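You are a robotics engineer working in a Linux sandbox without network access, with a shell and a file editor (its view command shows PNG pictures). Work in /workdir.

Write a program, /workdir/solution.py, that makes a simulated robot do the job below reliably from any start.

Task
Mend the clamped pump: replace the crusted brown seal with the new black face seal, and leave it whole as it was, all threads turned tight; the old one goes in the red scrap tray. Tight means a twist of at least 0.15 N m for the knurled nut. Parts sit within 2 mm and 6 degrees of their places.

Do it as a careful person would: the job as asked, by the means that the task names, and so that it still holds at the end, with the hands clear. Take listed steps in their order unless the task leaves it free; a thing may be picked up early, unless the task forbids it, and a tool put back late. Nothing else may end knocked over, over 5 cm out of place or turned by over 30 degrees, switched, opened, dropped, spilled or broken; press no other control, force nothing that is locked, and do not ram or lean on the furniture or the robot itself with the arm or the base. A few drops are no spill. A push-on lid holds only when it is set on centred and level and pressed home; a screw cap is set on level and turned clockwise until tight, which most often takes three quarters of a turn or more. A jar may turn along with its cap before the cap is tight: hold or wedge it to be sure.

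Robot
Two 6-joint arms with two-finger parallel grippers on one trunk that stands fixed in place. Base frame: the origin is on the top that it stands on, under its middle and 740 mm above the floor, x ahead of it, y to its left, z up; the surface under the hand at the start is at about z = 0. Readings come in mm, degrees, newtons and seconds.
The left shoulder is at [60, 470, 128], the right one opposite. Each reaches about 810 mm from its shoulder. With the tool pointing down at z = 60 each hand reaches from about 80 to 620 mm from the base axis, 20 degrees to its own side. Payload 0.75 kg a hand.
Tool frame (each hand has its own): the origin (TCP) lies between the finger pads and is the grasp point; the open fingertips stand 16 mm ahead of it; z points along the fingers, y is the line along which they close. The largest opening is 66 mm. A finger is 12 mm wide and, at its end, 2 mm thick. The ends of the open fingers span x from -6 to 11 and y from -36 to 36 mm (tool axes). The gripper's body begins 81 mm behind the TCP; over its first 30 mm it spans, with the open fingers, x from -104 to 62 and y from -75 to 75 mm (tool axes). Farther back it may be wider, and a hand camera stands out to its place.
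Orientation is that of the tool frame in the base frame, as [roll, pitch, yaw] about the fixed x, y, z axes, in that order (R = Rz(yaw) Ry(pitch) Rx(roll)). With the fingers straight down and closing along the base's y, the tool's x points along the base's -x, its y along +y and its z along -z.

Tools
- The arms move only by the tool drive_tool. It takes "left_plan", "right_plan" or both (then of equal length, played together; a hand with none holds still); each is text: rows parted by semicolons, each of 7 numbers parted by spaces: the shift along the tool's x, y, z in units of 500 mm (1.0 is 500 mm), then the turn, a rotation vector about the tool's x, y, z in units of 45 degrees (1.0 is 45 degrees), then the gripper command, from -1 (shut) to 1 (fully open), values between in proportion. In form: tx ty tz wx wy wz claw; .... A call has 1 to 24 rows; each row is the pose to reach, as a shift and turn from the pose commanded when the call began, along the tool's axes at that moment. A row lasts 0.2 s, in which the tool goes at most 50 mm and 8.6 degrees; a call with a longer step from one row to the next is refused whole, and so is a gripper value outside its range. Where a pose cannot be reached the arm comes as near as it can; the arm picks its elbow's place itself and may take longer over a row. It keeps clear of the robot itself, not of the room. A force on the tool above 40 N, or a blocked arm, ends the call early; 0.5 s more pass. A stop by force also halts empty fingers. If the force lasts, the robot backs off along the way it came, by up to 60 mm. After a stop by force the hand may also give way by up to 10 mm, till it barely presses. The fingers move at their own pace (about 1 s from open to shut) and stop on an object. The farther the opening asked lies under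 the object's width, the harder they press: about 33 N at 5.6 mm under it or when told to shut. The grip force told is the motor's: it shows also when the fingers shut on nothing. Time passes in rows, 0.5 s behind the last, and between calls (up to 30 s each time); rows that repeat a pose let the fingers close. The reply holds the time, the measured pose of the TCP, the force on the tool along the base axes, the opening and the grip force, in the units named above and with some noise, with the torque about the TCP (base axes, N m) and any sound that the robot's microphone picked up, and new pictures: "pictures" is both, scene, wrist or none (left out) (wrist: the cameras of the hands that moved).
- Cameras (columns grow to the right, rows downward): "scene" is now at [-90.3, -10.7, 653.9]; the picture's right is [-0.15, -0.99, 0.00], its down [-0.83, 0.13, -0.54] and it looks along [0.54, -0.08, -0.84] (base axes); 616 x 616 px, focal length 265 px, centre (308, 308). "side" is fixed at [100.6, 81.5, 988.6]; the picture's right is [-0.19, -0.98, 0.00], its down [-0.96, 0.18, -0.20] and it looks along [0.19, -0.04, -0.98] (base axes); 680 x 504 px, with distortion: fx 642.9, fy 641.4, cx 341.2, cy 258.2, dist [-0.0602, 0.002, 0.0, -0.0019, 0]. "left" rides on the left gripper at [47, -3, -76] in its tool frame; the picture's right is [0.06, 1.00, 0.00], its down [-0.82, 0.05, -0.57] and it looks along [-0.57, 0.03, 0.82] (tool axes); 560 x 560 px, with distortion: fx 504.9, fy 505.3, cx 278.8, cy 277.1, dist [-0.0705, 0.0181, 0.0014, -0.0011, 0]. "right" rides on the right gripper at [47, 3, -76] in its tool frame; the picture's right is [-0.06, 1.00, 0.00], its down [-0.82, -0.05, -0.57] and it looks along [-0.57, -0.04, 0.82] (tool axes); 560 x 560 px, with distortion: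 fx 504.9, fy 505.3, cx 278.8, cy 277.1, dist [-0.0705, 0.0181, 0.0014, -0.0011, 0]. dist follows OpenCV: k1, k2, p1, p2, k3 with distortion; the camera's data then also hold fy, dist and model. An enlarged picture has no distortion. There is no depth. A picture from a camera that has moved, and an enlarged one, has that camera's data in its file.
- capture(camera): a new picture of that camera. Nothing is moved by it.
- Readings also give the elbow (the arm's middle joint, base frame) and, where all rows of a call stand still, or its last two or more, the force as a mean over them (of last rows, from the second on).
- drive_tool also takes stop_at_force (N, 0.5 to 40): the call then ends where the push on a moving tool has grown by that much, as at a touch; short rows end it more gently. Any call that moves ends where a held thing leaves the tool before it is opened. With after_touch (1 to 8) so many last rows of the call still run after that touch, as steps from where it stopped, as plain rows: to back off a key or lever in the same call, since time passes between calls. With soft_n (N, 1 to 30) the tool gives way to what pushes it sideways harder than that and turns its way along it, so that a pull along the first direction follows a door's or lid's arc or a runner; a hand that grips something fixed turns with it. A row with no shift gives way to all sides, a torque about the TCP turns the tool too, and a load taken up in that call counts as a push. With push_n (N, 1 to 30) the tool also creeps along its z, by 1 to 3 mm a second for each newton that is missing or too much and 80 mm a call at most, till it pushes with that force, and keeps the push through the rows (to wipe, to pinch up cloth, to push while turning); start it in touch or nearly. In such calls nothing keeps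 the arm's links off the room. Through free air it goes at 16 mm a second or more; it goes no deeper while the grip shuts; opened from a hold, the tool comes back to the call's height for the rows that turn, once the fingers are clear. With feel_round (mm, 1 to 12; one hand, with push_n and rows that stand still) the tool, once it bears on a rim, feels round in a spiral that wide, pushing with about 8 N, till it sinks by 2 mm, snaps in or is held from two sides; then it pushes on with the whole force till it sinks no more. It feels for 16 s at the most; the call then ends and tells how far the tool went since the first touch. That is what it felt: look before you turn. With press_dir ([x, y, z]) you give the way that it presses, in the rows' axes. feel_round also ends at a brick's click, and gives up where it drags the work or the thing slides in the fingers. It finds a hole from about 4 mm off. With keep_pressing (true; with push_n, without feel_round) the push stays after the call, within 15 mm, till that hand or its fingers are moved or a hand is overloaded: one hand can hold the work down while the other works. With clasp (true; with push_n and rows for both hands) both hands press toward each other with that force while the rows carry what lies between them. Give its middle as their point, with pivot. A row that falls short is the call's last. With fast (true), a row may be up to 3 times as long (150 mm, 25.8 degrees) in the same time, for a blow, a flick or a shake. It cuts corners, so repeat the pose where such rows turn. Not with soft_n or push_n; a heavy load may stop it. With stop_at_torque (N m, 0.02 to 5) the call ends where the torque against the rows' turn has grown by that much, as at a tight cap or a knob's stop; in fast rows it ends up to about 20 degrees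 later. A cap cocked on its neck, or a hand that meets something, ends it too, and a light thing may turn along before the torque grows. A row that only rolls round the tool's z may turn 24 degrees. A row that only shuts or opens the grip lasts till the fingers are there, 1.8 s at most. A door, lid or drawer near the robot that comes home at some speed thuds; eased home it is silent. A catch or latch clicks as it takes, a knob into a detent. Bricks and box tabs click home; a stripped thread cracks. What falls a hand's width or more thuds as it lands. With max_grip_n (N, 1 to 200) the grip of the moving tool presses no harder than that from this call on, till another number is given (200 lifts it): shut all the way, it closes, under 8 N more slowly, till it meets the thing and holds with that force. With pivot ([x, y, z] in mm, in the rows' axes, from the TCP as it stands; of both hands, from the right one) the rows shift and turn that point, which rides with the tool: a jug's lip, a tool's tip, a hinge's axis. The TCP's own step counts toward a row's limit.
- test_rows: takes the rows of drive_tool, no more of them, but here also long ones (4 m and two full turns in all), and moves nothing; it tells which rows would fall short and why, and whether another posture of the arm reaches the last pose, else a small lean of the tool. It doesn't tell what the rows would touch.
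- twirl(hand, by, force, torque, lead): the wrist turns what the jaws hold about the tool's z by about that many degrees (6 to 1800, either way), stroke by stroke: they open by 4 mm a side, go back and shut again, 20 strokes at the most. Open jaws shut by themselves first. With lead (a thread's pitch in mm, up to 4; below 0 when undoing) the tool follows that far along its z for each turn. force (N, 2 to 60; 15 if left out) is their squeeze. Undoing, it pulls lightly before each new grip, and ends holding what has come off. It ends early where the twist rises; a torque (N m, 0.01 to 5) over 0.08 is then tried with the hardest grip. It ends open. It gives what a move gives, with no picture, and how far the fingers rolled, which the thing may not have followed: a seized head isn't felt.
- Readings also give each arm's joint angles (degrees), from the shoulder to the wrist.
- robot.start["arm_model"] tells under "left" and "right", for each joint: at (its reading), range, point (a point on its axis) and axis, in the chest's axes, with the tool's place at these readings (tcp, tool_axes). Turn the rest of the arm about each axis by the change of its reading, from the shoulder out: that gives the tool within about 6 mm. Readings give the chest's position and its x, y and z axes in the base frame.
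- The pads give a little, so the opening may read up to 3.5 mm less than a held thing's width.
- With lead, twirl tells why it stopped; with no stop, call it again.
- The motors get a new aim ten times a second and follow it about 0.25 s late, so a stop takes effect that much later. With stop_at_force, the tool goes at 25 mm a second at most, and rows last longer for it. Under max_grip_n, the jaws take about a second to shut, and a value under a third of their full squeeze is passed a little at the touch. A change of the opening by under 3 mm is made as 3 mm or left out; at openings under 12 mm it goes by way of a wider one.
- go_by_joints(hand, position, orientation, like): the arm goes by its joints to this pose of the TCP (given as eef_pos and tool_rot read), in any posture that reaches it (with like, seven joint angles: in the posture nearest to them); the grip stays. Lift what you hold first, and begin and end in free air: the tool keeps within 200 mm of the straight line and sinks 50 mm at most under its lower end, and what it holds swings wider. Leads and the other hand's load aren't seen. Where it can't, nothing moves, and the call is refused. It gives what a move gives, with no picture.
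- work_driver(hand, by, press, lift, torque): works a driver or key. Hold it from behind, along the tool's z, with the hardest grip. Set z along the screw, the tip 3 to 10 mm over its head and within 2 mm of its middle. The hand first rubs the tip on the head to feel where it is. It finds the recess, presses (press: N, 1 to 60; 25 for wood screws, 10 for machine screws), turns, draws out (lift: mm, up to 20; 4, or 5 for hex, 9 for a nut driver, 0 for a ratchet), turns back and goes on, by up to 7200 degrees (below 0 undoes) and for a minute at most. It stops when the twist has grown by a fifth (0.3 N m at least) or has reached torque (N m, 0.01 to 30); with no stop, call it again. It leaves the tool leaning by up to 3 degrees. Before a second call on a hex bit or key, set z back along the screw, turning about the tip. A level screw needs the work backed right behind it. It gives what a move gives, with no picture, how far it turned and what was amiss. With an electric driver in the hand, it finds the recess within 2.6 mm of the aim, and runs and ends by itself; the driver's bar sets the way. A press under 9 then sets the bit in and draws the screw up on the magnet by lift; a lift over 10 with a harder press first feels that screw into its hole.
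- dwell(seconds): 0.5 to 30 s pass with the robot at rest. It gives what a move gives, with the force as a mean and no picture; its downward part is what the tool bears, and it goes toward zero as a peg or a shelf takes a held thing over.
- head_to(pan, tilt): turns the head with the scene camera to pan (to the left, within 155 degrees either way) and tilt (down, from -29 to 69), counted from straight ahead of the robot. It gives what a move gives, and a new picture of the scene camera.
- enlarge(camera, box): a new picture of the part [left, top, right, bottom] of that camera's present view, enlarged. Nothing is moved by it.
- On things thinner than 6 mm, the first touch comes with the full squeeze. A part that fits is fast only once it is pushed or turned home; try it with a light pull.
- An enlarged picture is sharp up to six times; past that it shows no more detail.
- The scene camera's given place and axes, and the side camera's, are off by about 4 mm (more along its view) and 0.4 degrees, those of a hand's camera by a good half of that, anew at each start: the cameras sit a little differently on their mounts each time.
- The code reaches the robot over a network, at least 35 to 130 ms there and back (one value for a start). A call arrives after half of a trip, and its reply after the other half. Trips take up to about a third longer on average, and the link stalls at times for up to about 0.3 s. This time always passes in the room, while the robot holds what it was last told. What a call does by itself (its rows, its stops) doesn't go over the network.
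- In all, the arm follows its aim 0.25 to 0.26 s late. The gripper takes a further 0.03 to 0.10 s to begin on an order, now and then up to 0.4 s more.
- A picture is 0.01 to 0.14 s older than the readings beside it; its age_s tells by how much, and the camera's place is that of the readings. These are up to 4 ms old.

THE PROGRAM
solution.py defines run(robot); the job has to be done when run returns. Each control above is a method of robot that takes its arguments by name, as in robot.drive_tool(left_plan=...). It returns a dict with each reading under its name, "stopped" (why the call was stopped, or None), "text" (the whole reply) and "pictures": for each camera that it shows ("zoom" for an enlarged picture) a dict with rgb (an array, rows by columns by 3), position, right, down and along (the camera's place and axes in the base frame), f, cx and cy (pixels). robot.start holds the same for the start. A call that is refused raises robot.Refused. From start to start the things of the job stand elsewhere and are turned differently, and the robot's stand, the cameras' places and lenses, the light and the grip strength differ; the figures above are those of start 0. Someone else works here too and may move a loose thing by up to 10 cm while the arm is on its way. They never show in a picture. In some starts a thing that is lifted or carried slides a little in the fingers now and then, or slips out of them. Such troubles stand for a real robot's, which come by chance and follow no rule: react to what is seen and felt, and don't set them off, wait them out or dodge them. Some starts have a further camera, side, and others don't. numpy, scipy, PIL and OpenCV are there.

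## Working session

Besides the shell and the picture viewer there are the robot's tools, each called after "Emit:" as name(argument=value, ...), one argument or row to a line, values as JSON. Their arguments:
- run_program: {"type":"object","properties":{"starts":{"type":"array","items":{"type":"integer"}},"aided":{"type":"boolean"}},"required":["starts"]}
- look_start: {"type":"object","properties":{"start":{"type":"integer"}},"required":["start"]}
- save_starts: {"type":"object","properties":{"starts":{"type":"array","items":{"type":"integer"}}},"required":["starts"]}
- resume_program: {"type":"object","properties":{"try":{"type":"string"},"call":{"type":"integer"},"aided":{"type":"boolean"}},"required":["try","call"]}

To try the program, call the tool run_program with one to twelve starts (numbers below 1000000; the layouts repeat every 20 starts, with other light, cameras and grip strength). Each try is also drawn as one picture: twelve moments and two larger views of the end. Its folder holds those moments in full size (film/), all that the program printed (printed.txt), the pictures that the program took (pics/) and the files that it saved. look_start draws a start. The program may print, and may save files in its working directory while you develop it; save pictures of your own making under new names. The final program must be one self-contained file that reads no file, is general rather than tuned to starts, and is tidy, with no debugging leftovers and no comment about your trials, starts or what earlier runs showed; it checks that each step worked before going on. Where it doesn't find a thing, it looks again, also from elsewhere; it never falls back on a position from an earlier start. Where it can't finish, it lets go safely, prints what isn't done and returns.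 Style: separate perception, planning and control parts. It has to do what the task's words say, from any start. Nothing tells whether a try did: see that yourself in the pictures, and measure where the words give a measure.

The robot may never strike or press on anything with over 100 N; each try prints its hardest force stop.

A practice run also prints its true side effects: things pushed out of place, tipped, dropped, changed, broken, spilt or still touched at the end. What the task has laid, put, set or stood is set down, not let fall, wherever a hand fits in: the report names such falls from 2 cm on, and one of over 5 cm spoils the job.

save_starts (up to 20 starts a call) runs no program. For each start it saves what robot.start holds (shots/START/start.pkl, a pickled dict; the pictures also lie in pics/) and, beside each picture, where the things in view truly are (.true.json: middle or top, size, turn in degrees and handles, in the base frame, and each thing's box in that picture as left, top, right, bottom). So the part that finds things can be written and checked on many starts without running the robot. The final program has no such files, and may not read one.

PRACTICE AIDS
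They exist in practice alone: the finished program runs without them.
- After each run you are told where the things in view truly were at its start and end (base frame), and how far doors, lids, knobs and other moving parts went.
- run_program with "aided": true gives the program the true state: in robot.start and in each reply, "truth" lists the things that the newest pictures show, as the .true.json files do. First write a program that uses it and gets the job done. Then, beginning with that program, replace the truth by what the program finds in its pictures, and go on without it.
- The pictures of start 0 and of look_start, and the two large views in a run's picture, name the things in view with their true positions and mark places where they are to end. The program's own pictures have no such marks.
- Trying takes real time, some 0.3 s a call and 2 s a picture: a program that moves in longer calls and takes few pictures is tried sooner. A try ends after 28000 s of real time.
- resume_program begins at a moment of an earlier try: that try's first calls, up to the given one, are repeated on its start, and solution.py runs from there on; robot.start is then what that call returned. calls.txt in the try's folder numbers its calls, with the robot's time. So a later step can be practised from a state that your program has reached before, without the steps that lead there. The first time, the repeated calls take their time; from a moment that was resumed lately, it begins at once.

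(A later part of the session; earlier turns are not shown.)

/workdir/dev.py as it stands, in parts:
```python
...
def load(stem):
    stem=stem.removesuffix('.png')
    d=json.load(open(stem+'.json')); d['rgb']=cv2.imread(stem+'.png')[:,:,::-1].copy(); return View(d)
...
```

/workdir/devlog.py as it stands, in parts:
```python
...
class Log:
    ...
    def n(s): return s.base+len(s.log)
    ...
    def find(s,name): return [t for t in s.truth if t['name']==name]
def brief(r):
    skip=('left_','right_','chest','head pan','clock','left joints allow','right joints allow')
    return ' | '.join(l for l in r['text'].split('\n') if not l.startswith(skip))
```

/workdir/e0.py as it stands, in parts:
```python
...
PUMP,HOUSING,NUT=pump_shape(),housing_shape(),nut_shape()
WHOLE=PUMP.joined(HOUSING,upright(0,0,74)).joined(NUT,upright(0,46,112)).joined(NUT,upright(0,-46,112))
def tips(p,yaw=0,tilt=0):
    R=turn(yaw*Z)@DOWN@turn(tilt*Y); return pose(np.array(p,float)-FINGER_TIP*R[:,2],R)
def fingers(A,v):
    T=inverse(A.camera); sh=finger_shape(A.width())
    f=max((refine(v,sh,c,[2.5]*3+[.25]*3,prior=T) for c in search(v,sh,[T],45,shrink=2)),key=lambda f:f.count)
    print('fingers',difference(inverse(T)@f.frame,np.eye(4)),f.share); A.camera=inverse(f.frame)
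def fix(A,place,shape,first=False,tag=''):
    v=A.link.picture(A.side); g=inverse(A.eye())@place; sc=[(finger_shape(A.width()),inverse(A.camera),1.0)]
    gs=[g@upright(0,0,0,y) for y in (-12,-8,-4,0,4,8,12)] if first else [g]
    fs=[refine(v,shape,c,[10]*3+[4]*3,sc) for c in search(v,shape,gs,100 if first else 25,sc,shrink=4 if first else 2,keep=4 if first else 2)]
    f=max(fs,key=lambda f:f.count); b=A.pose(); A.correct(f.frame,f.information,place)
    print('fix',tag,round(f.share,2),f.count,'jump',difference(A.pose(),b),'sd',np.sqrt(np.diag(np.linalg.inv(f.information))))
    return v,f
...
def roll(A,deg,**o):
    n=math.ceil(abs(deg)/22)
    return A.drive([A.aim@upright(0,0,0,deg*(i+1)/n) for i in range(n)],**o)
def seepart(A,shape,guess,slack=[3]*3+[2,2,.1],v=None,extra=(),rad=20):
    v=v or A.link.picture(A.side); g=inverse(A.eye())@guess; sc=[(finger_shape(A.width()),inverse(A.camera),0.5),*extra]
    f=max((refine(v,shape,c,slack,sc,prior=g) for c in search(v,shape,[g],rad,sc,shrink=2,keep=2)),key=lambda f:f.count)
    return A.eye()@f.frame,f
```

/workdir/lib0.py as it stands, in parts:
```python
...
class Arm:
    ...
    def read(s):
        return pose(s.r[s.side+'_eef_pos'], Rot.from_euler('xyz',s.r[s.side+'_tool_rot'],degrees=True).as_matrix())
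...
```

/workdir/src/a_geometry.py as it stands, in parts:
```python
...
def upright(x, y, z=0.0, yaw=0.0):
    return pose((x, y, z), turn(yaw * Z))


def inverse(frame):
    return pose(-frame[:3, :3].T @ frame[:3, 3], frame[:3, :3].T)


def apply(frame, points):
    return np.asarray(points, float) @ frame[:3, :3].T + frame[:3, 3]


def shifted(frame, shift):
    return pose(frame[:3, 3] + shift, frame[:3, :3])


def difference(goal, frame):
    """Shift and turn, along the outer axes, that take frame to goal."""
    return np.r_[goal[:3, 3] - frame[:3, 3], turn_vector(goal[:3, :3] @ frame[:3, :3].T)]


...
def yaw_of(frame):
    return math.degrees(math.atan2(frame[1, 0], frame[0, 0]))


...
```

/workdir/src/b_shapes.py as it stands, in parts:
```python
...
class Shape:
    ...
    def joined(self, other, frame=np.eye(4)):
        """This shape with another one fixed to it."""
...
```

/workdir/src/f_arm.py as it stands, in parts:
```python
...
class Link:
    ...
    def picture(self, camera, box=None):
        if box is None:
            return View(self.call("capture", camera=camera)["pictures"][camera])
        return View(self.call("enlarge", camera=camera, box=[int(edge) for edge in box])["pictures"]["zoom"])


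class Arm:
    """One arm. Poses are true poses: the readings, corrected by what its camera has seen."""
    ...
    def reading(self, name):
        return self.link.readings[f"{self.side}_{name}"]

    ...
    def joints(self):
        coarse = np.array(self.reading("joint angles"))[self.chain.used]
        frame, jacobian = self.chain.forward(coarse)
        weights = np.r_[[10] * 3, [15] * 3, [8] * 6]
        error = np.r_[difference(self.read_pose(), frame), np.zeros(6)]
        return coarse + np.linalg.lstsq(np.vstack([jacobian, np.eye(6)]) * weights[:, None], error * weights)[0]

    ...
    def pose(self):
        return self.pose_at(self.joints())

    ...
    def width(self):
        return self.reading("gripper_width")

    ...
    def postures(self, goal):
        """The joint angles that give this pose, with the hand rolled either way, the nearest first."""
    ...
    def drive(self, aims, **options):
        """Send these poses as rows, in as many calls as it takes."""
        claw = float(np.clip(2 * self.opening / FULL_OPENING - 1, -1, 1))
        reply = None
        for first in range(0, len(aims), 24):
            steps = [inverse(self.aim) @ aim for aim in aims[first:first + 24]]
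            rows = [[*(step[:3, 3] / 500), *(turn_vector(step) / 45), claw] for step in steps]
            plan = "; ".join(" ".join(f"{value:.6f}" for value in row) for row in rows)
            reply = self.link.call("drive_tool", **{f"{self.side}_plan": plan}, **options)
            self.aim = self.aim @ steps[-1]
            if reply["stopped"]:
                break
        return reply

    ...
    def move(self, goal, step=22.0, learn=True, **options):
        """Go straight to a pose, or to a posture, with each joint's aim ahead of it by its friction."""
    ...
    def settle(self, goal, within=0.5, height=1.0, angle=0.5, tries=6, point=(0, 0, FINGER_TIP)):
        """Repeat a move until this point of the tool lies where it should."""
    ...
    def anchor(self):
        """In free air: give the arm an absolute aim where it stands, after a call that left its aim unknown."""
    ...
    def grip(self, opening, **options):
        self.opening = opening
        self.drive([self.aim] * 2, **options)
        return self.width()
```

```bash
cd /workdir && cat dev.py devlog.py exp.sh e2.py mont.py
```

```text
import sys,json,pickle,glob,os,time
sys.path.insert(0,'/workdir/src')
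from d_fitting import *
np.set_printoptions(precision=2, suppress=True, linewidth=170)
def load(stem):
    stem=stem.removesuffix('.png')
    d=json.load(open(stem+'.json')); d['rgb']=cv2.imread(stem+'.png')[:,:,::-1].copy(); return View(d)
def overlay(view, items, scale=2, screens=(), crop=None, gamma=0.7):
    im=(255*(view.rgb[:,:,::-1]/255.)**gamma).astype(np.uint8)
    im=cv2.resize(im,None,fx=scale,fy=scale,interpolation=cv2.INTER_CUBIC)
    for shape,frame in items:
        pts,px,n=visible_edges(view,shape,frame,screens)
        if len(px)==0: continue
        off,st=view.crossings(px,n,3); hit=((abs(off)<1.3)&(st>0.2)).any(1)
        for p,h in zip(px,hit):
            q=((p+0.5)*scale-0.5)*16
            cv2.circle(im,(int(q[0]),int(q[1])),14,(0,255,0) if h else (0,0,255),-1,cv2.LINE_AA,4)
    if crop is not None: im=im[crop[1]*scale:crop[3]*scale,crop[0]*scale:crop[2]*scale]
    return im
def tile(ims,cols,out='/workdir/v/m.jpg'):
    h=max(i.shape[0] for i in ims); w=max(i.shape[1] for i in ims)
    ims=[np.pad(i,((0,h-i.shape[0]),(0,w-i.shape[1]),(0,0))) for i in ims]
    while len(ims)%cols: ims.append(np.zeros_like(ims[0]))
    cv2.imwrite(out,np.vstack([np.hstack(ims[k:k+cols]) for k in range(0,len(ims),cols)]),[cv2.IMWRITE_JPEG_QUALITY,90])
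def bundle(build, params, views, frames, free, reaches=(6,4,3,3), slack=[30]*3+[10]*3, screens=None, psig=3.0):
    """refine shape parameters + poses. build(params)->Shape or list per view"""
    params=dict(params); p0=dict(params); frames=list(frames)
    for reach in reaches:
        shape=build(params)
        H=np.eye(len(free))/psig**2; g=np.array([p0[k]-params[k] for k in free])/psig**2
        alts=[]
        for k in free:
            alts.append(build({**params,k:params[k]+1e-3}))
        shares=[]
        for i,v in enumerate(views):
            sc=screens[i] if screens else ()
            sh=shape[i] if isinstance(shape,list) else shape
            sl=slack[i] if isinstance(slack[0],(list,np.ndarray)) else slack
            f=refine(v,sh,frames[i],sl,sc,reaches=(reach,reach)); frames[i]=f.frame; shares.append(f.share)
            eye=inverse(frames[i])[:3,3]; allp,_=sh.edges(eye)
            pts,px,n=visible_edges(v,sh,frames[i],sc)
            if len(pts)<8: continue
            idx=np.array([np.argmin(((allp-p)**2).sum(1)) for p in pts])
            off,st=v.crossings(px,n,reach); w=st*np.exp(-0.5*(off/(reach*0.4))**2); w/=w.sum(1,keepdims=True)+0.25
            W=w.sum(1); r=(w*off).sum(1)/np.maximum(W,1e-9)
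            Jp=edge_jacobian(v,frames[i],pts,n); Jq=np.zeros((len(pts),len(free)))
            for j,a in enumerate(alts):
                ap,_=(a[i] if isinstance(a,list) else a).edges(eye)
                if len(ap)!=len(allp): continue
                Jq[:,j]=((v.project(apply(frames[i],ap[idx]))-px)*n).sum(1)/1e-3
            A=Jp.T@(W[:,None]*Jp)+np.diag(1/np.array(sl,float)**2); B=Jp.T@(W[:,None]*Jq); Ai=np.linalg.inv(A)
            H+=Jq.T@(W[:,None]*Jq)-B.T@Ai@B; g+=Jq.T@(W*r)-B.T@Ai@(Jp.T@(W*r))
        d=np.linalg.solve(H,g)
        for k,x in zip(free,d): params[k]+=x
    sd=np.sqrt(np.diag(np.linalg.inv(H)))
    print('shares',np.array(shares)); print(' '.join(f'{k}={params[k]:.2f}({s:.2f})' for k,s in zip(free,sd)))
    return params,frames
import pickle,sys,os,time
class Log:
    """records every call; dev only"""
    def __init__(s, robot, base=0):
        s.r=robot; s.start=robot.start; s.Refused=robot.Refused; s.log=[]; s.base=base; s.truth=robot.start.get('truth'); s.pics=0
    def __getattr__(s,n):
        if n.startswith('__'): raise AttributeError(n)
        f=getattr(s.r,n)
        def g(**k):
            r=f(**k)
            if r.get('truth'): s.truth=r['truth']
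            s.log.append((n,k,{a:b for a,b in r.items() if a!='pictures'}))
            return r
        return g
    def n(s): return s.base+len(s.log)
    def save(s): pickle.dump((s.start,s.log),open('log.pkl','wb'))
    def find(s,name): return [t for t in s.truth if t['name']==name]
def brief(r):
    skip=('left_','right_','chest','head pan','clock','left joints allow','right joints allow')
    return ' | '.join(l for l in r['text'].split('\n') if not l.startswith(skip))
#!/bin/bash
# exp.sh file : make solution.py a dev experiment
{ echo "import sys; sys.path[:0]=['/workdir','/workdir/src']"; cat $1; } > /workdir/solution.py
from f_arm import *
from devlog import *
import dev
PUMP,HOUSING,NUT=pump_shape(),housing_shape(),nut_shape()
WHOLE=PUMP.joined(HOUSING,upright(0,0,74)).joined(NUT,upright(0,46,112)).joined(NUT,upright(0,-46,112))
def tips(p,yaw=0,tilt=0):
    R=turn(yaw*Z)@DOWN@turn(tilt*Y); return pose(np.array(p,float)-FINGER_TIP*R[:,2],R)
def fingers(A,v):
    T=inverse(A.camera); sh=finger_shape(A.width())
    f=max((refine(v,sh,c,[2.5]*3+[.25]*3,prior=T) for c in search(v,sh,[T],45,shrink=2)),key=lambda f:f.count)
    print('fingers',difference(inverse(T)@f.frame,np.eye(4)),f.share); A.camera=inverse(f.frame)
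def fix(A,place,shape,first=False,tag=''):
    v=A.link.picture(A.side); g=inverse(A.eye())@place; sc=[(finger_shape(A.width()),inverse(A.camera),1.0)]
    gs=[g@upright(0,0,0,y) for y in (-12,-8,-4,0,4,8,12)] if first else [g]
    fs=[refine(v,shape,c,[10]*3+[4]*3,sc) for c in search(v,shape,gs,100 if first else 25,sc,shrink=4 if first else 2,keep=4 if first else 2)]
    f=max(fs,key=lambda f:f.count); b=A.pose(); A.correct(f.frame,f.information,place)
    print('fix',tag,round(f.share,2),f.count,'jump',difference(A.pose(),b),'sd',np.sqrt(np.diag(np.linalg.inv(f.information))))
    return v,f
def run(robot):
    robot=Log(robot); link=Link(robot)
    try: main(robot,link)
    finally: robot.save()

def roll(A,deg,**o):
    n=math.ceil(abs(deg)/22)
    return A.drive([A.aim@upright(0,0,0,deg*(i+1)/n) for i in range(n)],**o)
def seepart(A,shape,guess,slack=[3]*3+[2,2,.1],v=None,extra=(),rad=20):
    v=v or A.link.picture(A.side); g=inverse(A.eye())@guess; sc=[(finger_shape(A.width()),inverse(A.camera),0.5),*extra]
    f=max((refine(v,shape,c,slack,sc,prior=g) for c in search(v,shape,[g],rad,sc,shrink=2,keep=2)),key=lambda f:f.count)
    return A.eye()@f.frame,f
def main(robot,link):
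    c=robot.find('pump housing')[0]['centre']; place=upright(c[0]+13,c[1])
    A=Arm(link,'left' if c[1]>=0 else 'right'); B=Arm(link,'right' if c[1]>=0 else 'left'); sg=1 if c[1]>=0 else -1
    A.anchor(); B.anchor()
    B.move(B.postures(tips([260,-sg*380,250]))[0])
    fingers(A,link.picture(A.side))
    A.move(A.postures(tips(apply(place,[-25,sg*15,175])))[0])
    fix(A,place,WHOLE,True)
    BODY=PUMP.joined(HOUSING,upright(0,0,74))
    A.grip(30)
    for y in (sg*46,-sg*46):
        g=tips(apply(place,[0,y,145])); A.move(g); fix(A,place,BODY); z=112
        g=tips(apply(place,[0,y,140])); A.settle(g)
        roll(A,150-A.joints()[5]); yaw=yaw_of(A.pose())-180
        for k in range(14):
            g=tips(apply(place,[0,y,z+4]),yaw); A.move(g,step=8); ok=A.settle(g); d0=difference(A.pose(),g)
            A.grip(0,max_grip_n=20)
            r=roll(A,-300); d1=difference(A.pose(),g)
            before=A.pose(); A.move(shifted(before,6*Z),learn=False); rise=A.pose()[2,3]-before[2,3]
            v,f=fix(A,place,BODY); n,f=seepart(A,NUT,place@upright(0,y,z+1),v=v); n=inverse(place)@n
            print(k,ok,d0[:3],d1[:3],'tq',r[A.side+'_wrist_torque'],'w',A.width(),'rise',round(rise,1),'nut',n[:3,3],round(f.share,2),[(t['centre'],t['yaw'],t['tilt']) for t in robot.find('knurled nut') if abs(t['centre'][1]-c[1]-y)<9],brief(r),r['clock'])
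            z=n[2,3]
            if rise>3.5: break
            A.move(before,learn=False); A.grip(30); roll(A,300)
        A.move(shifted(A.pose(),30*Z),step=8)
        g=tips(apply(place,[0,y,160])); A.move(A.postures(g)[0]); link.picture(A.side)
        spot=apply(place,[-20 if y*sg>0 else 30,sg*140,0])
        A.move(tips(spot+160*Z)); A.move(tips(spot+20*Z)); A.settle(tips(spot+10*Z)); link.picture(A.side)
        A.move(tips(spot+2*Z),step=3); print(A.pose()[:3,3],A.reading('force')); A.grip(36); A.move(tips(spot+30*Z),step=8); link.picture(A.side)
        print(seepart(A,NUT,upright(*spot))[0][:3,3],[(t['centre'],t['yaw'],t['tilt']) for t in robot.find('knurled nut')])
        A.move(tips(spot+160*Z)); A.grip(30)
    pickle.dump((A.aim,A.errors,A.doubt,A.camera,A.trim,A.opening,robot.n()),open('state.pkl','wb')); print('calls',robot.n())
    A.grip(0,max_grip_n=200); spot=apply(place,[-110,sg*30,0]); A.move(tips(spot+160*Z)); A.move(tips(spot+5*Z))
    for k in list(range(12)):
        A.drive([shifted(A.aim,-4*Z)]+[shifted(A.aim,-4*Z)]*2); q=A.joints(); T,J=A.chain.forward(q)
        print(A.chain.solve(A.aim,q)-q, A.pose()[:3,3]-spot,A.reading('mean force'),A.reading('wrist_torque'),J[2]*57.3/1000)
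    link.picture(A.side)
    A.drive([shifted(A.aim,k*Z) for k in (20,40,60,80)])
import sys,cv2,numpy as np
# mont.py out cols size files...
out,cols,size=sys.argv[1],int(sys.argv[2]),int(sys.argv[3])
ims=[]
for f in sys.argv[4:]:
    im=cv2.imread(f); h,w=im.shape[:2]; s=size/max(h,w)
    im=cv2.resize(im,(int(w*s),int(h*s)),interpolation=cv2.INTER_AREA if s<1 else cv2.INTER_CUBIC)
    c=np.zeros((size,size,3),np.uint8); c[:im.shape[0],:im.shape[1]]=im
    cv2.putText(c,f.split('/')[-1][:-4],(4,14),0,0.45,(0,255,255),1)
    ims.append(c)
while len(ims)%cols: ims.append(np.zeros_like(ims[0]))
cv2.imwrite(out,np.vstack([np.hstack(ims[k:k+cols]) for k in range(0,len(ims),cols)]),[cv2.IMWRITE_JPEG_QUALITY,92])
```

```bash
cd /workdir && cat src/a_geometry.py src/b_shapes.py src/c_parts.py; ls runs; ls runs/008*; cat shots/4/*scene*.true.json | head -60; ls shots/4
```

```text
import math
from dataclasses import dataclass, field

import cv2
import numpy as np
from scipy.spatial import ConvexHull
from scipy.spatial.transform import Rotation

# ======================================================================
# Geometry (millimetres and degrees; a pose is a 4 x 4 matrix)
# ======================================================================

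X, Y, Z = np.eye(3)
DOWN = np.diag([-1.0, 1.0, -1.0])  # tool axes with the fingers straight down


def unit(v):
    v = np.asarray(v, float)
    return v / np.maximum(np.linalg.norm(v, axis=-1, keepdims=True), 1e-12)


def turn(vector):
    """Rotation matrix of a rotation vector."""
    return Rotation.from_rotvec(np.radians(vector)).as_matrix()


def turn_vector(matrix):
    return np.degrees(Rotation.from_matrix(matrix[:3, :3]).as_rotvec())


def pose(position=(0, 0, 0), axes=np.eye(3)):
    out = np.eye(4)
    out[:3, :3], out[:3, 3] = axes, position
    return out


def upright(x, y, z=0.0, yaw=0.0):
    return pose((x, y, z), turn(yaw * Z))


def inverse(frame):
    return pose(-frame[:3, :3].T @ frame[:3, 3], frame[:3, :3].T)


def apply(frame, points):
    return np.asarray(points, float) @ frame[:3, :3].T + frame[:3, 3]


def shifted(frame, shift):
    return pose(frame[:3, 3] + shift, frame[:3, :3])


def difference(goal, frame):
    """Shift and turn, along the outer axes, that take frame to goal."""
    return np.r_[goal[:3, 3] - frame[:3, 3], turn_vector(goal[:3, :3] @ frame[:3, :3].T)]


def nudged(frame, step):
    """The frame after a shift and a turn about its origin, both along the outer axes."""
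    return pose(frame[:3, 3] + step[:3], turn(step[3:]) @ frame[:3, :3])


def yaw_of(frame):
    return math.degrees(math.atan2(frame[1, 0], frame[0, 0]))


def tilt_of(frame):
    return math.degrees(math.acos(np.clip(frame[2, 2], -1, 1)))


def wrap(angle, period=360.0):
    return (angle + period / 2) % period - period / 2


def across(axis):
    """Two unit vectors square to the axis and to each other."""
    first = unit(np.cross(axis, X if abs(axis[0]) < 0.9 else Y))
    return first, np.cross(axis, first)


from a_geometry import *
# ======================================================================
# Perception: shapes
# ======================================================================

class Shape:
    """A rigid thing: the edges that show in a picture, and convex solids that hide edges."""

    def __init__(self, spacing=1.5):
        self.spacing = spacing
        self.points, self.tangents = np.zeros((0, 3)), np.zeros((0, 3))
        self.cones, self.cylinders, self.hulls = [], [], []

    def _add(self, points, tangents):
        self.points = np.vstack([self.points, points])
        self.tangents = np.vstack([self.tangents, np.broadcast_to(tangents, points.shape)])

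    def _stations(self, length):
        count = max(2, round(length / self.spacing))
        return (np.arange(count)[:, None] + 0.5) / count

    def line(self, *corners):
        for a, b in zip(corners, corners[1:]):
            a, b = np.array(a, float), np.array(b, float)
            self._add(a + self._stations(np.linalg.norm(b - a)) * (b - a), unit(b - a))

    def circle(self, centre, radius, axis=Z):
        u, v = across(axis)
        angle = 2 * np.pi * self._stations(max(2 * np.pi * radius, 12 * self.spacing))
        self._add(centre + radius * (np.cos(angle) * u + np.sin(angle) * v), np.cos(angle) * v - np.sin(angle) * u)

    def cylinder(self, foot, radius, span, axis=Z, rims=(True, True), outline=True):
        foot = np.array(foot, float) + span[0] * axis
        length = span[1] - span[0]
        self.cylinders.append((foot, axis, radius, length))
        if outline:
            self.cones.append((foot, axis, radius, length))
        for shown, height in zip(rims, (0, length)):
            if shown:
                self.circle(foot + height * axis, radius, axis)

    def hull(self, corners):
        self.hulls.append(np.unique(ConvexHull(corners).equations.round(6), axis=0))

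    def prism(self, outline, span, rims=(True, True), inset=0.0):
        """An upright prism on a convex outline."""
        levels = [[(x, y, z) for x, y in outline] for z in span]
        self.hull(levels[0] + levels[1])
        for shown, level in zip(rims, levels):
            if shown:
                self.line(*level, level[0])

    def box(self, xs, ys, zs, rims=(False, False)):
        self.prism([(xs[0], ys[0]), (xs[1], ys[0]), (xs[1], ys[1]), (xs[0], ys[1])], zs, rims)

    def edges(self, eye):
        """Points and tangents of all edges, outlines of round parts as seen from the eye."""
        points, tangents = [self.points], [self.tangents]
        for foot, axis, radius, length in self.cones:
            away = eye - foot - ((eye - foot) @ axis) * axis
            share = radius / max(np.linalg.norm(away), 1e-6)
            if share < 0.9:
                near, beside = unit(away), np.cross(axis, unit(away))
                for sign in (1, -1):
                    rim = foot + radius * (share * near + sign * math.sqrt(1 - share ** 2) * beside)
                    points.append(rim + self._stations(length) * length * axis)
                    tangents.append(np.broadcast_to(axis, points[-1].shape))
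        return np.vstack(points), np.vstack(tangents)

    def hides(self, eye, points, grow=-0.15):
        """Which of the points lie behind a solid, itself grown by a margin, as seen from the eye."""
        rays = points - eye
        hidden = np.zeros(len(points), bool)

        def slab(room, closing):
            closing = np.where(abs(closing) < 1e-9, 1e-9, closing)
            meet = room / closing
            return np.where(closing < 0, meet, 0).max(1), np.where(closing > 0, meet, 1).min(1)

        for planes in self.hulls:
            enter, leave = slab(grow - planes[:, :3] @ eye - planes[:, 3], rays @ planes[:, :3].T)
            hidden |= np.maximum(enter, 0) < np.minimum(leave, 1)
        for foot, axis, radius, length in self.cylinders:
            height, climb = (eye - foot) @ axis, rays @ axis
            enter, leave = slab(np.array([length + grow - height, height + grow]), np.c_[climb, -climb])
            start, flat = eye - foot - height * axis, rays - climb[:, None] * axis
            a, b = np.maximum((flat ** 2).sum(1), 1e-9), flat @ start
            square = b * b - a * (start @ start - (radius + grow) ** 2)
            root = np.sqrt(np.maximum(square, 0))
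            enter, leave = np.maximum(enter, (-b - root) / a), np.minimum(leave, (-b + root) / a)
            hidden |= (square > 0) & (np.maximum(enter, 0) < np.minimum(leave, 1))
        return hidden

    def joined(self, other, frame=np.eye(4)):
        """This shape with another one fixed to it."""
        out, axes = Shape(self.spacing), frame[:3, :3]
        out._add(self.points, self.tangents)
        out._add(apply(frame, other.points), other.tangents @ axes.T)
        out.cones = self.cones + [(apply(frame, f), axes @ a, r, h) for f, a, r, h in other.cones]
        out.cylinders = self.cylinders + [(apply(frame, f), axes @ a, r, h) for f, a, r, h in other.cylinders]
        out.hulls = self.hulls + [planes @ inverse(frame) for planes in other.hulls]
        return out


from b_shapes import *
# ======================================================================
# Perception: the things of the job, each upright with its origin under its middle
# ======================================================================

STUD_SPAN = 46.0    # from the shaft to either stud
FLANGE_TOP = 74.0
FINGER_TIP = 16.2   # ahead of the TCP


def pump_shape():
    shape = Shape(2.0)
    shape.box((-49.9, 54.5), (-74.8, 74.8), (0, 5.3), rims=(True, True))
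    for x in (-39, 44):
        for y in (-64, 64):
            shape.circle((x, y, 7.3), 3.9)
    quarter = [(28.9, 14.1), (8, 54.8)]
    half = quarter + [(-x, y) for x, y in reversed(quarter)]
    shape.prism(half + [(x, -y) for x, y in reversed(half)], (66.2, FLANGE_TOP))
    shape.box((-27, 30), (-33, 33), (20, 54))
    shape.box((-15, 15), (-42, 42), (5, 55))
    shape.box((28, 51), (-20, 20), (20, 58))
    for side in (-1, 1):
        shape.box((28, 55.7), sorted((side * 20, side * 21.9)), (18, 62.3), rims=(False, True))
        shape.cylinder((0, side * STUD_SPAN, 0), 2.4, (FLANGE_TOP, 119), rims=(False, False))
    return shape


def housing_shape():
    shape = Shape(2.0)
    shape.cylinder((0, 0, 0), 27.95, (0, 37.4))
    shape.circle((0, 0, 38.9), 27)
    shape.cylinder((0, 0, 0), 14.05, (37.4, 58), rims=(False, False))
    shape.cylinder((0, 0, 0), 15, (58, 58.9), rims=(False, True), outline=False)
    shape.cylinder((0, 0, 0), 13.2, (58.9, 62), rims=(False, True), outline=False)
    shape.circle((0, 0, 62), 10.9)
    shape.cylinder((0, 0, 18.9), 9.5, (27, 50), axis=-X, rims=(False, False))
    shape.cylinder((0, 0, 18.9), 10.25, (50.5, 54), axis=-X, rims=(True, False), outline=False)
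    for side in (-1, 1):
        shape.box((-7.7, 7.7), sorted((side * 27, side * STUD_SPAN)), (30.2, 38.6))
        shape.cylinder((0, side * STUD_SPAN, 0), 9, (30.2, 38), rims=(False, False), outline=False)
        for x in (-7.7, 7.7):
            for z in (30.2, 38.6):
                shape.line((x, side * 28, z), (x, side * 41, z))
    return shape


def nut_shape():
    shape = Shape(1.0)
    shape.cylinder((0, 0, 0), 10.82, (3.8, 12))
    shape.circle((0, 0, 12), 2.83)
    return shape


def finger_shape(opening):
    """Both fingers in the tool's frame."""
    shape = Shape(1.0)
    for side in (-1, 1):
        def at(x, y, z):
            return x, side * (opening / 2 + y), z
        shape.line(at(8.1, 0, FINGER_TIP), at(-1.7, -0.1, FINGER_TIP), at(-22.5, 5.7, -40))
        shape.line(at(8.1, 1.9, FINGER_TIP), at(15.4, 17.6, -20))
        shape.hull([at(x, y, FINGER_TIP) for x in (-1.7, 8.1) for y in (0, 1.9)]
                   + [at(x, y, -60) for x in (-29.9, 23.5) for y in (7.8, 35)])
    return shape


002_start0
003_start0
004_start0
005_start4
006_start1
006_start11
006_start4
007_start4
008_start4
calls.txt
film
film.png
log.pkl
pics
printed.txt
solution.py
pics
start.pklcat: 'shots/4/*scene*.true.json': No such file or directory
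```

View /workdir/start0/pics/000_scene.png

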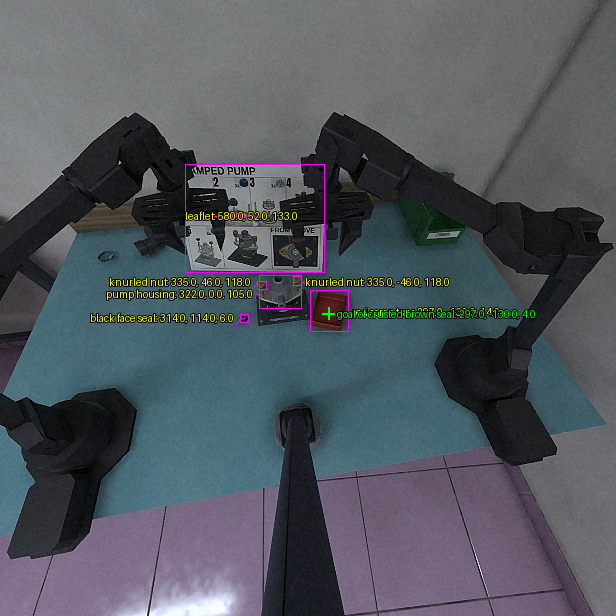

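```bash
cd /workdir && ls v shots/4/pics; cat runs/008_start4/printed.txt | cut -c1-330 | head -60; python -c "
import json;d=json.load(open('/workdir/shots/4/pics/000_scene.true.json'));print(d)"
```

```text
shots/4/pics:
000_left.json
000_left.png
000_left.true.json
000_right.json
000_right.png
000_right.true.json
000_scene.json
000_scene.png
000_scene.true.json
000_side.json
000_side.png
000_side.true.json

v:
m.jpg
p.png
fingers [ 1.64  1.05  3.15 -0.01  0.07 -0.23] 1.0
fix  0.87 702 jump [-3.94  8.4   0.26  1.96 -2.16  8.3 ] sd [0.15 0.08 0.15 0.05 0.08 0.06]
fix  0.75 269 jump [-0.21 -0.3  -0.06 -0.02 -0.03  0.01] sd [0.17 0.11 0.26 0.08 0.09 0.13]
fix  0.84 212 jump [ 0.14 -0.03 -0.39 -0.26  0.16 -0.11] sd [0.22 0.12 0.21 0.06 0.1  0.12]
0 True [ 0.07 -0.1  -0.02] [-0.55 -0.12  0.77] tq [0.18, -0.06, -0.07] w 19.4 rise 4.6 nut [ -0.13 -46.07 112.26] 0.91 [([285.0, -96.0, 119.0], -166.0, 0)]  27.4
[ 264.88 -190.29   15.63] [4.0, 3.0, -0.5]
[ 265.11 -190.38    0.08] [([285.0, -4.0, 118.0], -90.0, 0), ([285.0, -96.0, 119.0], -165.0, 0)]
fix  0.73 312 jump [ 0.51 -0.59 -0.37  0.27 -0.16  0.13] sd [0.16 0.1  0.21 0.06 0.09 0.1 ]
fix  0.85 342 jump [ 0.31  0.04  0.06 -0.46  0.21 -0.02] sd [0.14 0.08 0.14 0.06 0.1  0.08]
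0 True [-0.31  0.22 -0.82] [ 0.39  0.3  -0.28] tq [-0.18, 0.04, -0.01] w 19.7 rise 0.1 nut [  0.24  45.81 112.56] 0.86 [([285.0, -4.0, 119.0], -160.0, 0)]  91.7
Traceback (most recent call last):
  File "solution.py", line 22, in run
    try: main(robot,link)
         ~~~~^^^^^^^^^^^^
  File "solution.py", line 47, in main
    g=tips(apply(place,[0,y,z+4]),yaw); A.move(g,step=8); ok=A.settle(g); d0=difference(A.pose(),g)
                                                             ~~~~~~~~^^^
  File "/workdir/src/f_arm.py", line 212, in settle
    self.move(goal)
    ~~~~~~~~~^^^^^^
  File "/workdir/src/f_arm.py", line 198, in move
    reply = self.drive(aims + [aims[-1]] * 2 + [rest], **options)
  File "/workdir/src/f_arm.py", line 163, in drive
    rows = [[*(step[:3, 3] / 500), *(turn_vector(step) / 45), claw] for step in steps]
                                     ~~~~~~~~~~~^^^^^^
  File "/workdir/src/a_geometry.py", line 28, in turn_vector
    return np.degrees(Rotation.from_matrix(matrix[:3, :3]).as_rotvec())
                      ~~~~~~~~~~~~~~~~~~~~^^^^^^^^^^^^^^^^
  File "scipy/spatial/transform/_rotation.pyx", line 1143, in scipy.spatial.transform._rotation.Rotation.from_matrix
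ValueError: Non-positive determinant (left-handed or null coordinate frame) in rotation matrix 0: [[0. 0. 0.]
 [0. 0. 0.]
 [0. 0. 0.]].
{'time_s': 0.0, 'things': [{'name': 'black face seal', 'centre': [323.0, 94.0, 6.0], 'size': [22.0, 22.0, 12.0], 'yaw': -141.0, 'tilt': 0, 'foot_top_z': [0.0, 12.0], 'box': [208, 311, 218, 319]}, {'name': 'pump housing', 'centre': [272.0, -50.0, 105.0], 'size': [110.0, 82.0, 62.0], 'yaw': -90.0, 'tilt': 0, 'foot_top_z': [74.0, 136.0], 'box': [242, 278, 288, 315]}, {'name': 'pump impeller', 'centre': [285.0, -50.0, 96.0], 'size': [38.0, 38.0, 20.0], 'yaw': -90.0, 'tilt': 0, 'foot_top_z': [86.0, 106.0]}, {'name': 'knurled nut', 'centre': [285.0, -4.0, 118.0], 'size': [22.0, 22.0, 12.0], 'yaw': -90.0, 'tilt': 0, 'foot_top_z': [112.0, 124.0], 'box': [240, 287, 250, 297]}, {'name': 'knurled nut', 'centre': [285.0, -96.0, 118.0], 'size': [22.0, 22.0, 12.0], 'yaw': -90.0, 'tilt': 0, 'foot_top_z': [112.0, 124.0], 'box': [279, 277, 289, 287]}, {'name': 'scrap', 'top': [225.0, -330.0, 4.0], 'size': [104.0, 84.0], 'yaw': -90.0}, {'name': 'leaflet', 'centre': [536.0, -167.0, 133.0], 'size': [420.0, 193.0, 265.0], 'yaw': -94.0, 'tilt': 0, 'foot_top_z': [0.0, 265.0], 'box': [187, 132, 359, 273]}, {'name': 'red scrap tray', 'centre': [225.0, -330.0, 14.0], 'size': [110.0, 90.0, 28.0], 'yaw': -90.0, 'tilt': 0, 'foot_top_z': [0.0, 28.0], 'box': [352, 280, 403, 321]}, {'name': 'hose clip', 'centre': [575.0, 510.0, 6.0], 'size': [42.0, 49.0, 12.0], 'yaw': -20.0, 'tilt': 0, 'foot_top_z': [0.0, 12.0], 'box': [38, 274, 60, 288]}, {'name': 'pipe elbow', 'centre': [615.0, 370.0, 24.0], 'size': [95.0, 94.0, 48.0], 'yaw': -60.0, 'tilt': 0, 'foot_top_z': [0.0, 48.0], 'box': [81, 235, 117, 275]}]}
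```

```bash
cd /workdir && python - <<'E'
s=open('src/f_arm.py').read()
s=s.replace("self.aim = self.aim @ steps[-1]","self.aim = aims[first + len(steps) - 1]")
open('src/f_arm.py','w').write(s)
s=open('src/a_geometry.py').read()
open('src/a_geometry.py','w').write(s)
E
cat > e3m.py <<'E'
def main(robot,link):
    c=robot.find('pump housing')[0]['centre']; place=upright(c[0]+13,c[1])
    A=Arm(link,'left' if c[1]>=0 else 'right'); B=Arm(link,'right' if c[1]>=0 else 'left'); sg=1 if c[1]>=0 else -1
    A.anchor(); B.anchor()
    B.move(B.postures(tips([260,-sg*380,250]))[0])
    fingers(A,link.picture(A.side))
    A.move(A.postures(tips(apply(place,[-25,sg*15,175])))[0])
    fix(A,place,WHOLE,True)
    BODY=PUMP.joined(HOUSING,upright(0,0,74))
    A.grip(30)
    for y in (sg*46,):
        g=tips(apply(place,[0,y,145])); A.move(g); fix(A,place,BODY); z=112
        g=tips(apply(place,[0,y,140])); A.settle(g)
        roll(A,150-A.joints()[5]); yaw=yaw_of(A.pose())-180
        for k in range(12):
            g=tips(apply(place,[0,y,z+4]),yaw); A.move(g,step=8); ok=A.settle(g); d0=difference(A.pose(),g)
            A.grip(0,max_grip_n=20)
            r=roll(A,-300); d1=difference(A.pose(),g); w=A.width(); A.grip(30)
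            v,f=fix(A,place,BODY); n,f=seepart(A,NUT,place@upright(0,y,z+1),v=v); n=inverse(place)@n
            print(k,robot.n(),ok,d0[:3],d1[:3],'tq',r[A.side+'_wrist_torque'],'w',w,'nut',n[:3,3],round(f.share,2),[(t['centre'],t['yaw'],t['tilt']) for t in robot.find('knurled nut') if abs(t['centre'][1]-c[1]-y)<9],brief(r),r['clock'])
            z=n[2,3]
            roll(A,300)
E
cat e0.py e3m.py > e3.py; ./exp.sh e3.py; head -30 e0.py | tail -12
```

```text
def run(robot):
    robot=Log(robot); link=Link(robot)
    try: main(robot,link)
    finally: robot.save()

def roll(A,deg,**o):
    n=math.ceil(abs(deg)/22)
    return A.drive([A.aim@upright(0,0,0,deg*(i+1)/n) for i in range(n)],**o)
def seepart(A,shape,guess,slack=[3]*3+[2,2,.1],v=None,extra=(),rad=20):
    v=v or A.link.picture(A.side); g=inverse(A.eye())@guess; sc=[(finger_shape(A.width()),inverse(A.camera),0.5),*extra]
    f=max((refine(v,shape,c,slack,sc,prior=g) for c in search(v,shape,[g],rad,sc,shrink=2,keep=2)),key=lambda f:f.count)
    return A.eye()@f.frame,f
```

Emit:
run_program(
  starts=[4],
  aided=true,
)

```text
start 4: the program ran to its end; ended at 195 s after 113 calls; force stops 0; side effects: none; picture: runs/009_start4/film.png
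truly, at the start (base frame, mm): black face seal middle [323.0, 94.0, 6.0], turned -141.0 degrees; pump housing middle [272.0, -50.0, 105.0], turned -90.0 degrees; pump impeller middle [285.0, -50.0, 96.0], turned -90.0 degrees; knurled nut middle [285.0, -4.0, 118.0], turned -90.0 degrees; knurled nut middle [285.0, -96.0, 118.0], turned -90.0 degrees; scrap top [225.0, -330.0, 4.0], turned -90.0 degrees; leaflet middle [536.0, -167.0, 133.0], turned -94.0 degrees; red scrap tray middle [225.0, -330.0, 14.0], turned -90.0 degrees; hose clip middle [575.0, 510.0, 6.0], turned -20.0 degrees; pipe elbow middle [615.0, 370.0, 24.0], turned -60.0 degrees
truly, at the end (base frame, mm): black face seal middle [323.0, 94.0, 6.0], turned -141.0 degrees; pump housing middle [272.0, -50.0, 105.0], turned -90.0 degrees; pump impeller middle [285.0, -50.0, 96.0], turned -90.0 degrees; knurled nut middle [285.0, -4.0, 118.0], turned -90.0 degrees; knurled nut middle [285.0, -96.0, 123.0], turned -107.0 degrees; scrap top [225.0, -330.0, 4.0], turned -90.0 degrees; leaflet middle [536.0, -167.0, 133.0], turned -94.0 degrees; red scrap tray middle [225.0, -330.0, 14.0], turned -90.0 degrees; hose clip middle [575.0, 510.0, 6.0], turned -20.0 degrees; pipe elbow middle [615.0, 370.0, 24.0], turned -60.0 degrees
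3.21] 0.94 [([285.0, -96.0, 120.0], 133.0, 0)]  46.2
fix  0.8 185 jump [-0.23 -0.01  0.12 -0.01  0.02  0.02] sd [0.25 0.12 0.22 0.06 0.11 0.15]
2 37 True [-0.4   0.14  0.16] [ 0.1  -0.16  0.77] tq [0.1, -0.08, -0.04] w 20.9 nut [ -0.03 -46.14 113.77] 0.93 [([285.0, -96.0, 120.0], 71.0, 0)]  57.5
fix  0.76 180 jump [ 0.22  0.01  0.03  0.01 -0.02  0.01] sd [0.23 0.12 0.23 0.06 0.11 0.14]
3 44 True [0.07 0.34 0.23] [0.07 0.02 0.84] tq [-0.17, 0.14, 0.0] w 19.7 nut [ -0.1  -46.18 114.35] 0.95 [([285.0, -96.0, 121.0], 11.0, 0)]  70.3
fix  0.8 188 jump [ 0.04  0.24 -0.07  0.03  0.01 -0.  ] sd [0.23 0.12 0.22 0.06 0.11 0.13]
4 56 False [-0.7  -0.66 -0.14] [-0.79 -0.77  1.15] tq [0.25, -0.01, -0.05] w 21.1 nut [  0.02 -45.96 115.35] 0.94 [([285.0, -96.0, 122.0], -50.0, 0)]  90.2
fix  0.82 196 jump [-0.   -0.24 -0.05 -0.03  0.   -0.01] sd [0.23 0.12 0.21 0.06 0.1  0.14]
5 62 True [0.03 0.19 0.4 ] [0.14 0.28 1.11] tq [-0.01, -0.09, 0.0] w 20.6 nut [ -0.12 -46.24 115.63] 0.95 [([285.0, -96.0, 122.0], -111.0, 0)]  101.5
fix  0.83 201 jump [-0.11 -0.   -0.03 -0.    0.01  0.02] sd [0.23 0.12 0.21 0.06 0.1  0.13]
6 74 False [-0.26 -0.27  1.2 ] [-0.06 -0.26  1.9 ] tq [0.04, 0.14, -0.03] w 19.7 nut [ -0.2  -46.32 116.18] 0.93 [([285.0, -96.0, 123.0], -169.0, 0)]  121.6
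fix  0.77 185 jump [-0.06 -0.02 -0.17 -0.02  0.01 -0.  ] sd [0.24 0.12 0.22 0.06 0.11 0.13]
7 85 True [-0.37 -0.37  0.33] [-0.26 -0.69  1.11] tq [-0.05, 0.09, 0.02] w 21.1 nut [ -0.06 -46.33 116.62] 0.96 [([285.0, -96.0, 123.0], 130.0, 0)]  140.6
fix  0.84 206 jump [ 0.11  0.13  0.07  0.01 -0.03  0.02] sd [0.22 0.11 0.2  0.06 0.1  0.12]
8 92 True [-0.13 -0.09  0.78] [ 0.38 -0.27  1.21] tq [-0.18, 0.21, -0.05] w 20.6 nut [  0.36 -46.21 116.59] 0.96 [([285.0, -96.0, 123.0], 70.0, 0)]  153.7
fix  0.81 197 jump [ 0.   -0.24  0.   -0.03  0.01 -0.01] sd [0.22 0.12 0.21 0.06 0.1  0.13]
9 98 True [0.09 0.06 0.61] [0.28 0.15 0.82] tq [-0.19, 0.21, -0.06] w 19.7 nut [  0.3  -46.02 116.54] 0.97 [([285.0, -96.0, 123.0], 13.0, 0)]  165.0
fix  0.77 190 jump [0.01 0.02 0.01 0.01 0.   0.  ] sd [0.23 0.11 0.2  0.06 0.1  0.12]
10 104 True [-0.01 -0.39  0.65] [-0.02 -0.1   0.95] tq [0.06, -0.02, -0.03] w 20.9 nut [  0.32 -45.74 116.82] 0.97 [([285.0, -96.0, 123.0], -47.0, 0)]  176.2
fix  0.76 183 jump [-0.11  0.09  0.01 -0.01  0.02 -0.01] sd [0.24 0.12 0.22 0.06 0.11 0.13]
11 112 True [ 0.4  -0.23 -0.91] [-0.01 -0.38 -0.54] tq [-0.1, 0.04, 0.0] w 20.9 nut [ -0.28 -46.33 116.58] 0.96 [([285.0, -96.0, 123.0], -107.0, 0)]  190.4
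```

```bash
cd /workdir && cat >> e0.py <<'E'
def keep(robot,*arms,**k):
    pickle.dump(({A.side:{a:b for a,b in A.__dict__.items() if a!='link'} for A in arms},k,robot.n(),robot.truth),open('state.pkl','wb')); print('calls',robot.n())
def restore(robot,link,folder):
    st,k,n,tr=pickle.load(open(f'/workdir/runs/{folder}/state.pkl','rb')); arms=[]; robot.base=n; robot.truth=robot.truth or tr
    for s,d in st.items():
        A=Arm.__new__(Arm); A.__dict__.update(d); A.link=link; arms.append(A)
    return arms,k
def tr(robot,name): return [(t['centre'],t['yaw'],t['tilt']) for t in robot.find(name)]
def lookat(A,target,dist,az,el=None):
    pass
E
sed -i "s/    print('fix',tag,round(f.share,2),f.count,'jump',difference(A.pose(),b),'sd'.*/    if first or tag or f.share<0.6: print('fix',tag,round(f.share,2),f.count,'jump',difference(A.pose(),b))/" e0.py
cat > e3m.py <<'E'
def main(robot,link):
    c=robot.find('pump housing')[0]['centre']; place=upright(c[0]+13,c[1])
    A=Arm(link,'left' if c[1]>=0 else 'right'); B=Arm(link,'right' if c[1]>=0 else 'left'); sg=1 if c[1]>=0 else -1
    A.anchor(); B.anchor()
    B.move(B.postures(tips([260,-sg*380,250]))[0])
    fingers(A,link.picture(A.side))
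    A.move(A.postures(tips(apply(place,[-25,sg*15,175])))[0])
    fix(A,place,WHOLE,True)
    BODY=PUMP.joined(HOUSING,upright(0,0,74))
    A.grip(30); spots=[]
    for y in (sg*46,-sg*46):
        g=tips(apply(place,[0,y,145])); A.move(g); fix(A,place,BODY); z=112
        g=tips(apply(place,[0,y,140])); A.settle(g)
        roll(A,150-A.joints()[5]); yaw=yaw_of(A.pose())-180; zs=[]
        for k in range(8):
            g=tips(apply(place,[0,y,z+4]),yaw); A.move(g,step=8); ok=A.settle(g,within=.8,height=1.5); d0=difference(A.pose(),g)
            A.grip(0,max_grip_n=20)
            r=roll(A,-300)
            if k==7: break
            A.grip(30)
            v,f=fix(A,place,BODY); n,f=seepart(A,NUT,place@upright(0,y,z+1),v=v); n=inverse(place)@n
            z=n[2,3]; zs.append(z)
            roll(A,300)
        print(np.array(zs))
        A.move(shifted(A.pose(),30*Z),step=8); print(A.width(),tr(robot,'knurled nut'))
        g=tips(apply(place,[0,y,160])); A.move(A.postures(g)[0]); link.picture(A.side)
        spot=apply(place,[-30 if y*sg>0 else 20,sg*130,0]); spots.append(spot)
        A.move(tips(spot+160*Z)); A.move(tips(spot+20*Z)); A.settle(tips(spot+10*Z)); link.picture(A.side)
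        A.move(tips(spot+4*Z),step=3); print(A.pose()[:3,3],A.reading('force')); A.grip(36); A.move(tips(spot+30*Z),step=8); link.picture(A.side)
        print(seepart(A,NUT,upright(*spot))[0][:3,3],tr(robot,'knurled nut'))
        A.move(tips(spot+160*Z)); A.grip(30)
    A.grip(44); A.move(tips(apply(place,[0,0,160]))); fix(A,place,BODY,tag='h'); g=tips(apply(place,[0,0,116])); A.settle(tips(apply(place,[0,0,145]))); A.move(g,step=8); A.settle(g)
    print(A.grip(0,max_grip_n=200)); link.picture(A.side)
    for dz in (5,10,20,40,60):
        A.move(shifted(g,dz*Z),step=5); link.picture(A.side); print(dz,difference(A.pose(),g),A.width(),A.reading('force'),tr(robot,'pump housing'),tr(robot,'pump impeller'))
    spot=apply(place,[-130,sg*90,0]); spots.append(spot)
    A.move(tips(spot+180*Z)); A.move(tips(spot+60*Z)); A.settle(tips(spot+48*Z)); A.move(tips(spot+42*Z),step=3); A.grip(44); A.move(tips(spot+90*Z),step=8); link.picture(A.side); print(spot,tr(robot,'pump housing'))
    A.move(tips(spot+170*Z))
    for dx,dy,z,yaw in [(0,0,150,0),(0,0,125,0),(0,0,125,60),(0,0,125,-60),(-30,0,130,0),(30,0,130,0)]:
        A.move(tips(apply(place,[dx,dy,z+15]),yaw)); A.move(tips(apply(place,[dx,dy,z]),yaw)); v,f=fix(A,place,PUMP,tag='i')
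        link.picture(A.side,[140,140,420,420])
    A.move(tips(apply(place,[0,0,150])))
    keep(robot,A,B,place=place,spots=spots,sg=sg)
E
cat e0.py e3m.py > e3.py; ./exp.sh e3.py
```

```text
(no output)
```

Emit:
run_program(
  starts=[4],
  aided=true,
)

```text
start 4: the program ran to its end; ended at 345 s after 206 calls; force stops 0; side effects: none; picture: runs/010_start4/film.png
truly, at the start (base frame, mm): black face seal middle [323.0, 94.0, 6.0], turned -141.0 degrees; pump housing middle [272.0, -50.0, 105.0], turned -90.0 degrees; pump impeller middle [285.0, -50.0, 96.0], turned -90.0 degrees; knurled nut middle [285.0, -4.0, 118.0], turned -90.0 degrees; knurled nut middle [285.0, -96.0, 118.0], turned -90.0 degrees; scrap top [225.0, -330.0, 4.0], turned -90.0 degrees; leaflet middle [536.0, -167.0, 133.0], turned -94.0 degrees; red scrap tray middle [225.0, -330.0, 14.0], turned -90.0 degrees; hose clip middle [575.0, 510.0, 6.0], turned -20.0 degrees; pipe elbow middle [615.0, 370.0, 24.0], turned -60.0 degrees
truly, at the end (base frame, mm): black face seal middle [323.0, 94.0, 6.0], turned -141.0 degrees; pump housing middle [141.0, -139.0, 31.0], turned -90.0 degrees; pump impeller middle [285.0, -50.0, 96.0], turned -90.0 degrees; knurled nut middle [304.0, -181.0, 6.0], turned -100.0 degrees; knurled nut middle [254.0, -179.0, 6.0], turned -95.0 degrees; scrap top [225.0, -330.0, 4.0], turned -90.0 degrees; leaflet middle [536.0, -167.0, 133.0], turned -94.0 degrees; red scrap tray middle [225.0, -330.0, 14.0], turned -90.0 degrees; hose clip middle [575.0, 510.0, 6.0], turned -20.0 degrees; pipe elbow middle [615.0, 370.0, 24.0], turned -60.0 degrees
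fingers [ 1.64  1.05  3.15 -0.01  0.07 -0.23] 1.0
fix  0.87 707 jump [-3.87  8.25  0.31  1.97 -2.17  8.3 ]
[112.29 113.04 113.67 114.32 115.35 115.99 116.32]
21.1 [([285.0, -4.0, 118.0], -90.0, 0), ([285.0, -95.0, 155.0], 121.0, 0)]
[ 254.8  -180.23   19.94] [1.8, 1.0, 1.1]
[ 255.49 -180.14   -1.83] [([285.0, -4.0, 118.0], -90.0, 0), ([254.0, -179.0, 6.0], -95.0, 0)]
[112.58 113.29 114.12 114.71 115.54 116.09 116.76]
20.9 [([285.0, -4.0, 155.0], 123.0, 1), ([254.0, -179.0, 6.0], -95.0, 0)]
[ 305.92 -180.33   20.32] [-0.8, -1.9, -1.8]
[ 305.89 -180.34   -1.28] [([304.0, -181.0, 6.0], -100.0, 0), ([254.0, -179.0, 6.0], -95.0, 0)]
fix h 0.84 438 jump [-0.85 -0.2   0.06  0.48 -0.37 -0.01]
26.9
5 [ 0.21  0.43  4.51  0.08 -0.02 -0.03] 26.9 [-2.9, -5.3, -3.6] [([272.0, -50.0, 109.0], -90.0, 0)] [([285.0, -50.0, 96.0], -90.0, 0)]
10 [ 0.4   0.71  9.39  0.02 -0.02 -0.04] 26.9 [-0.8, -2.2, -2.3] [([272.0, -50.0, 114.0], -90.0, 0)] [([285.0, -50.0, 96.0], -90.0, 0)]
20 [ 0.49  0.17 18.37 -0.18  0.   -0.06] 26.9 [1.1, 3.5, -0.8] [([272.0, -50.0, 122.0], -90.0, 0)] [([285.0, -50.0, 96.0], -90.0, 0)]
40 [-0.13 -0.89 39.94 -0.19 -0.   -0.04] 26.9 [1.0, 2.0, 0.3] [([272.0, -51.0, 144.0], -90.0, 0)] [([285.0, -50.0, 96.0], -90.0, 0)]
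60 [ 0.71  0.6  58.55 -0.28  0.02 -0.02] 26.9 [-3.5, -6.4, -5.7] [([273.0, -49.0, 163.0], -90.0, 0)] [([285.0, -50.0, 96.0], -90.0, 0)]
[ 155. -140.    0.] [([141.0, -139.0, 31.0], -90.0, 0)]
fix i 0.89 343 jump [-0.16 -0.    0.42  0.01 -0.05  0.01]
fix i 0.9 301 jump [ 0.1  -0.16  0.17  0.02 -0.08 -0.01]
fix i 0.89 267 jump [-0.23 -0.11 -0.09 -0.04  0.28  0.  ]
fix i 0.91 267 jump [ 0.63 -0.29  0.28 -0.02 -0.18 -0.05]
fix i 0.97 387 jump [-0.65  0.66 -0.06  0.12  0.08  0.07]
fix i 0.94 268 jump [ 0.1  -0.61 -0.1  -0.02 -0.04 -0.05]
calls 206
```

```bash
cd /workdir && ls runs/010_start4/pics/*.png | tail -24 | xargs -n1 basename | tr '\n' ' '; python mont.py v/m.jpg 3 560 $(ls runs/010_start4/pics/*.png | tail -12 | sed -n '1p;2p;3p;5p;7p;11p')
```

```text
171_right.png 176_right.png 181_right.png 182_right.png 187_right.png 196_right.png 198_right.png 200_right.png 202_right.png 205_right.png 207_right.png 216_right.png 220_right.png 221_zoom.png 224_right.png 225_zoom.png 229_right.png 230_zoom.png 233_right.png 234_zoom.png 237_right.png 238_zoom.png 241_right.png 242_zoom.png 
```

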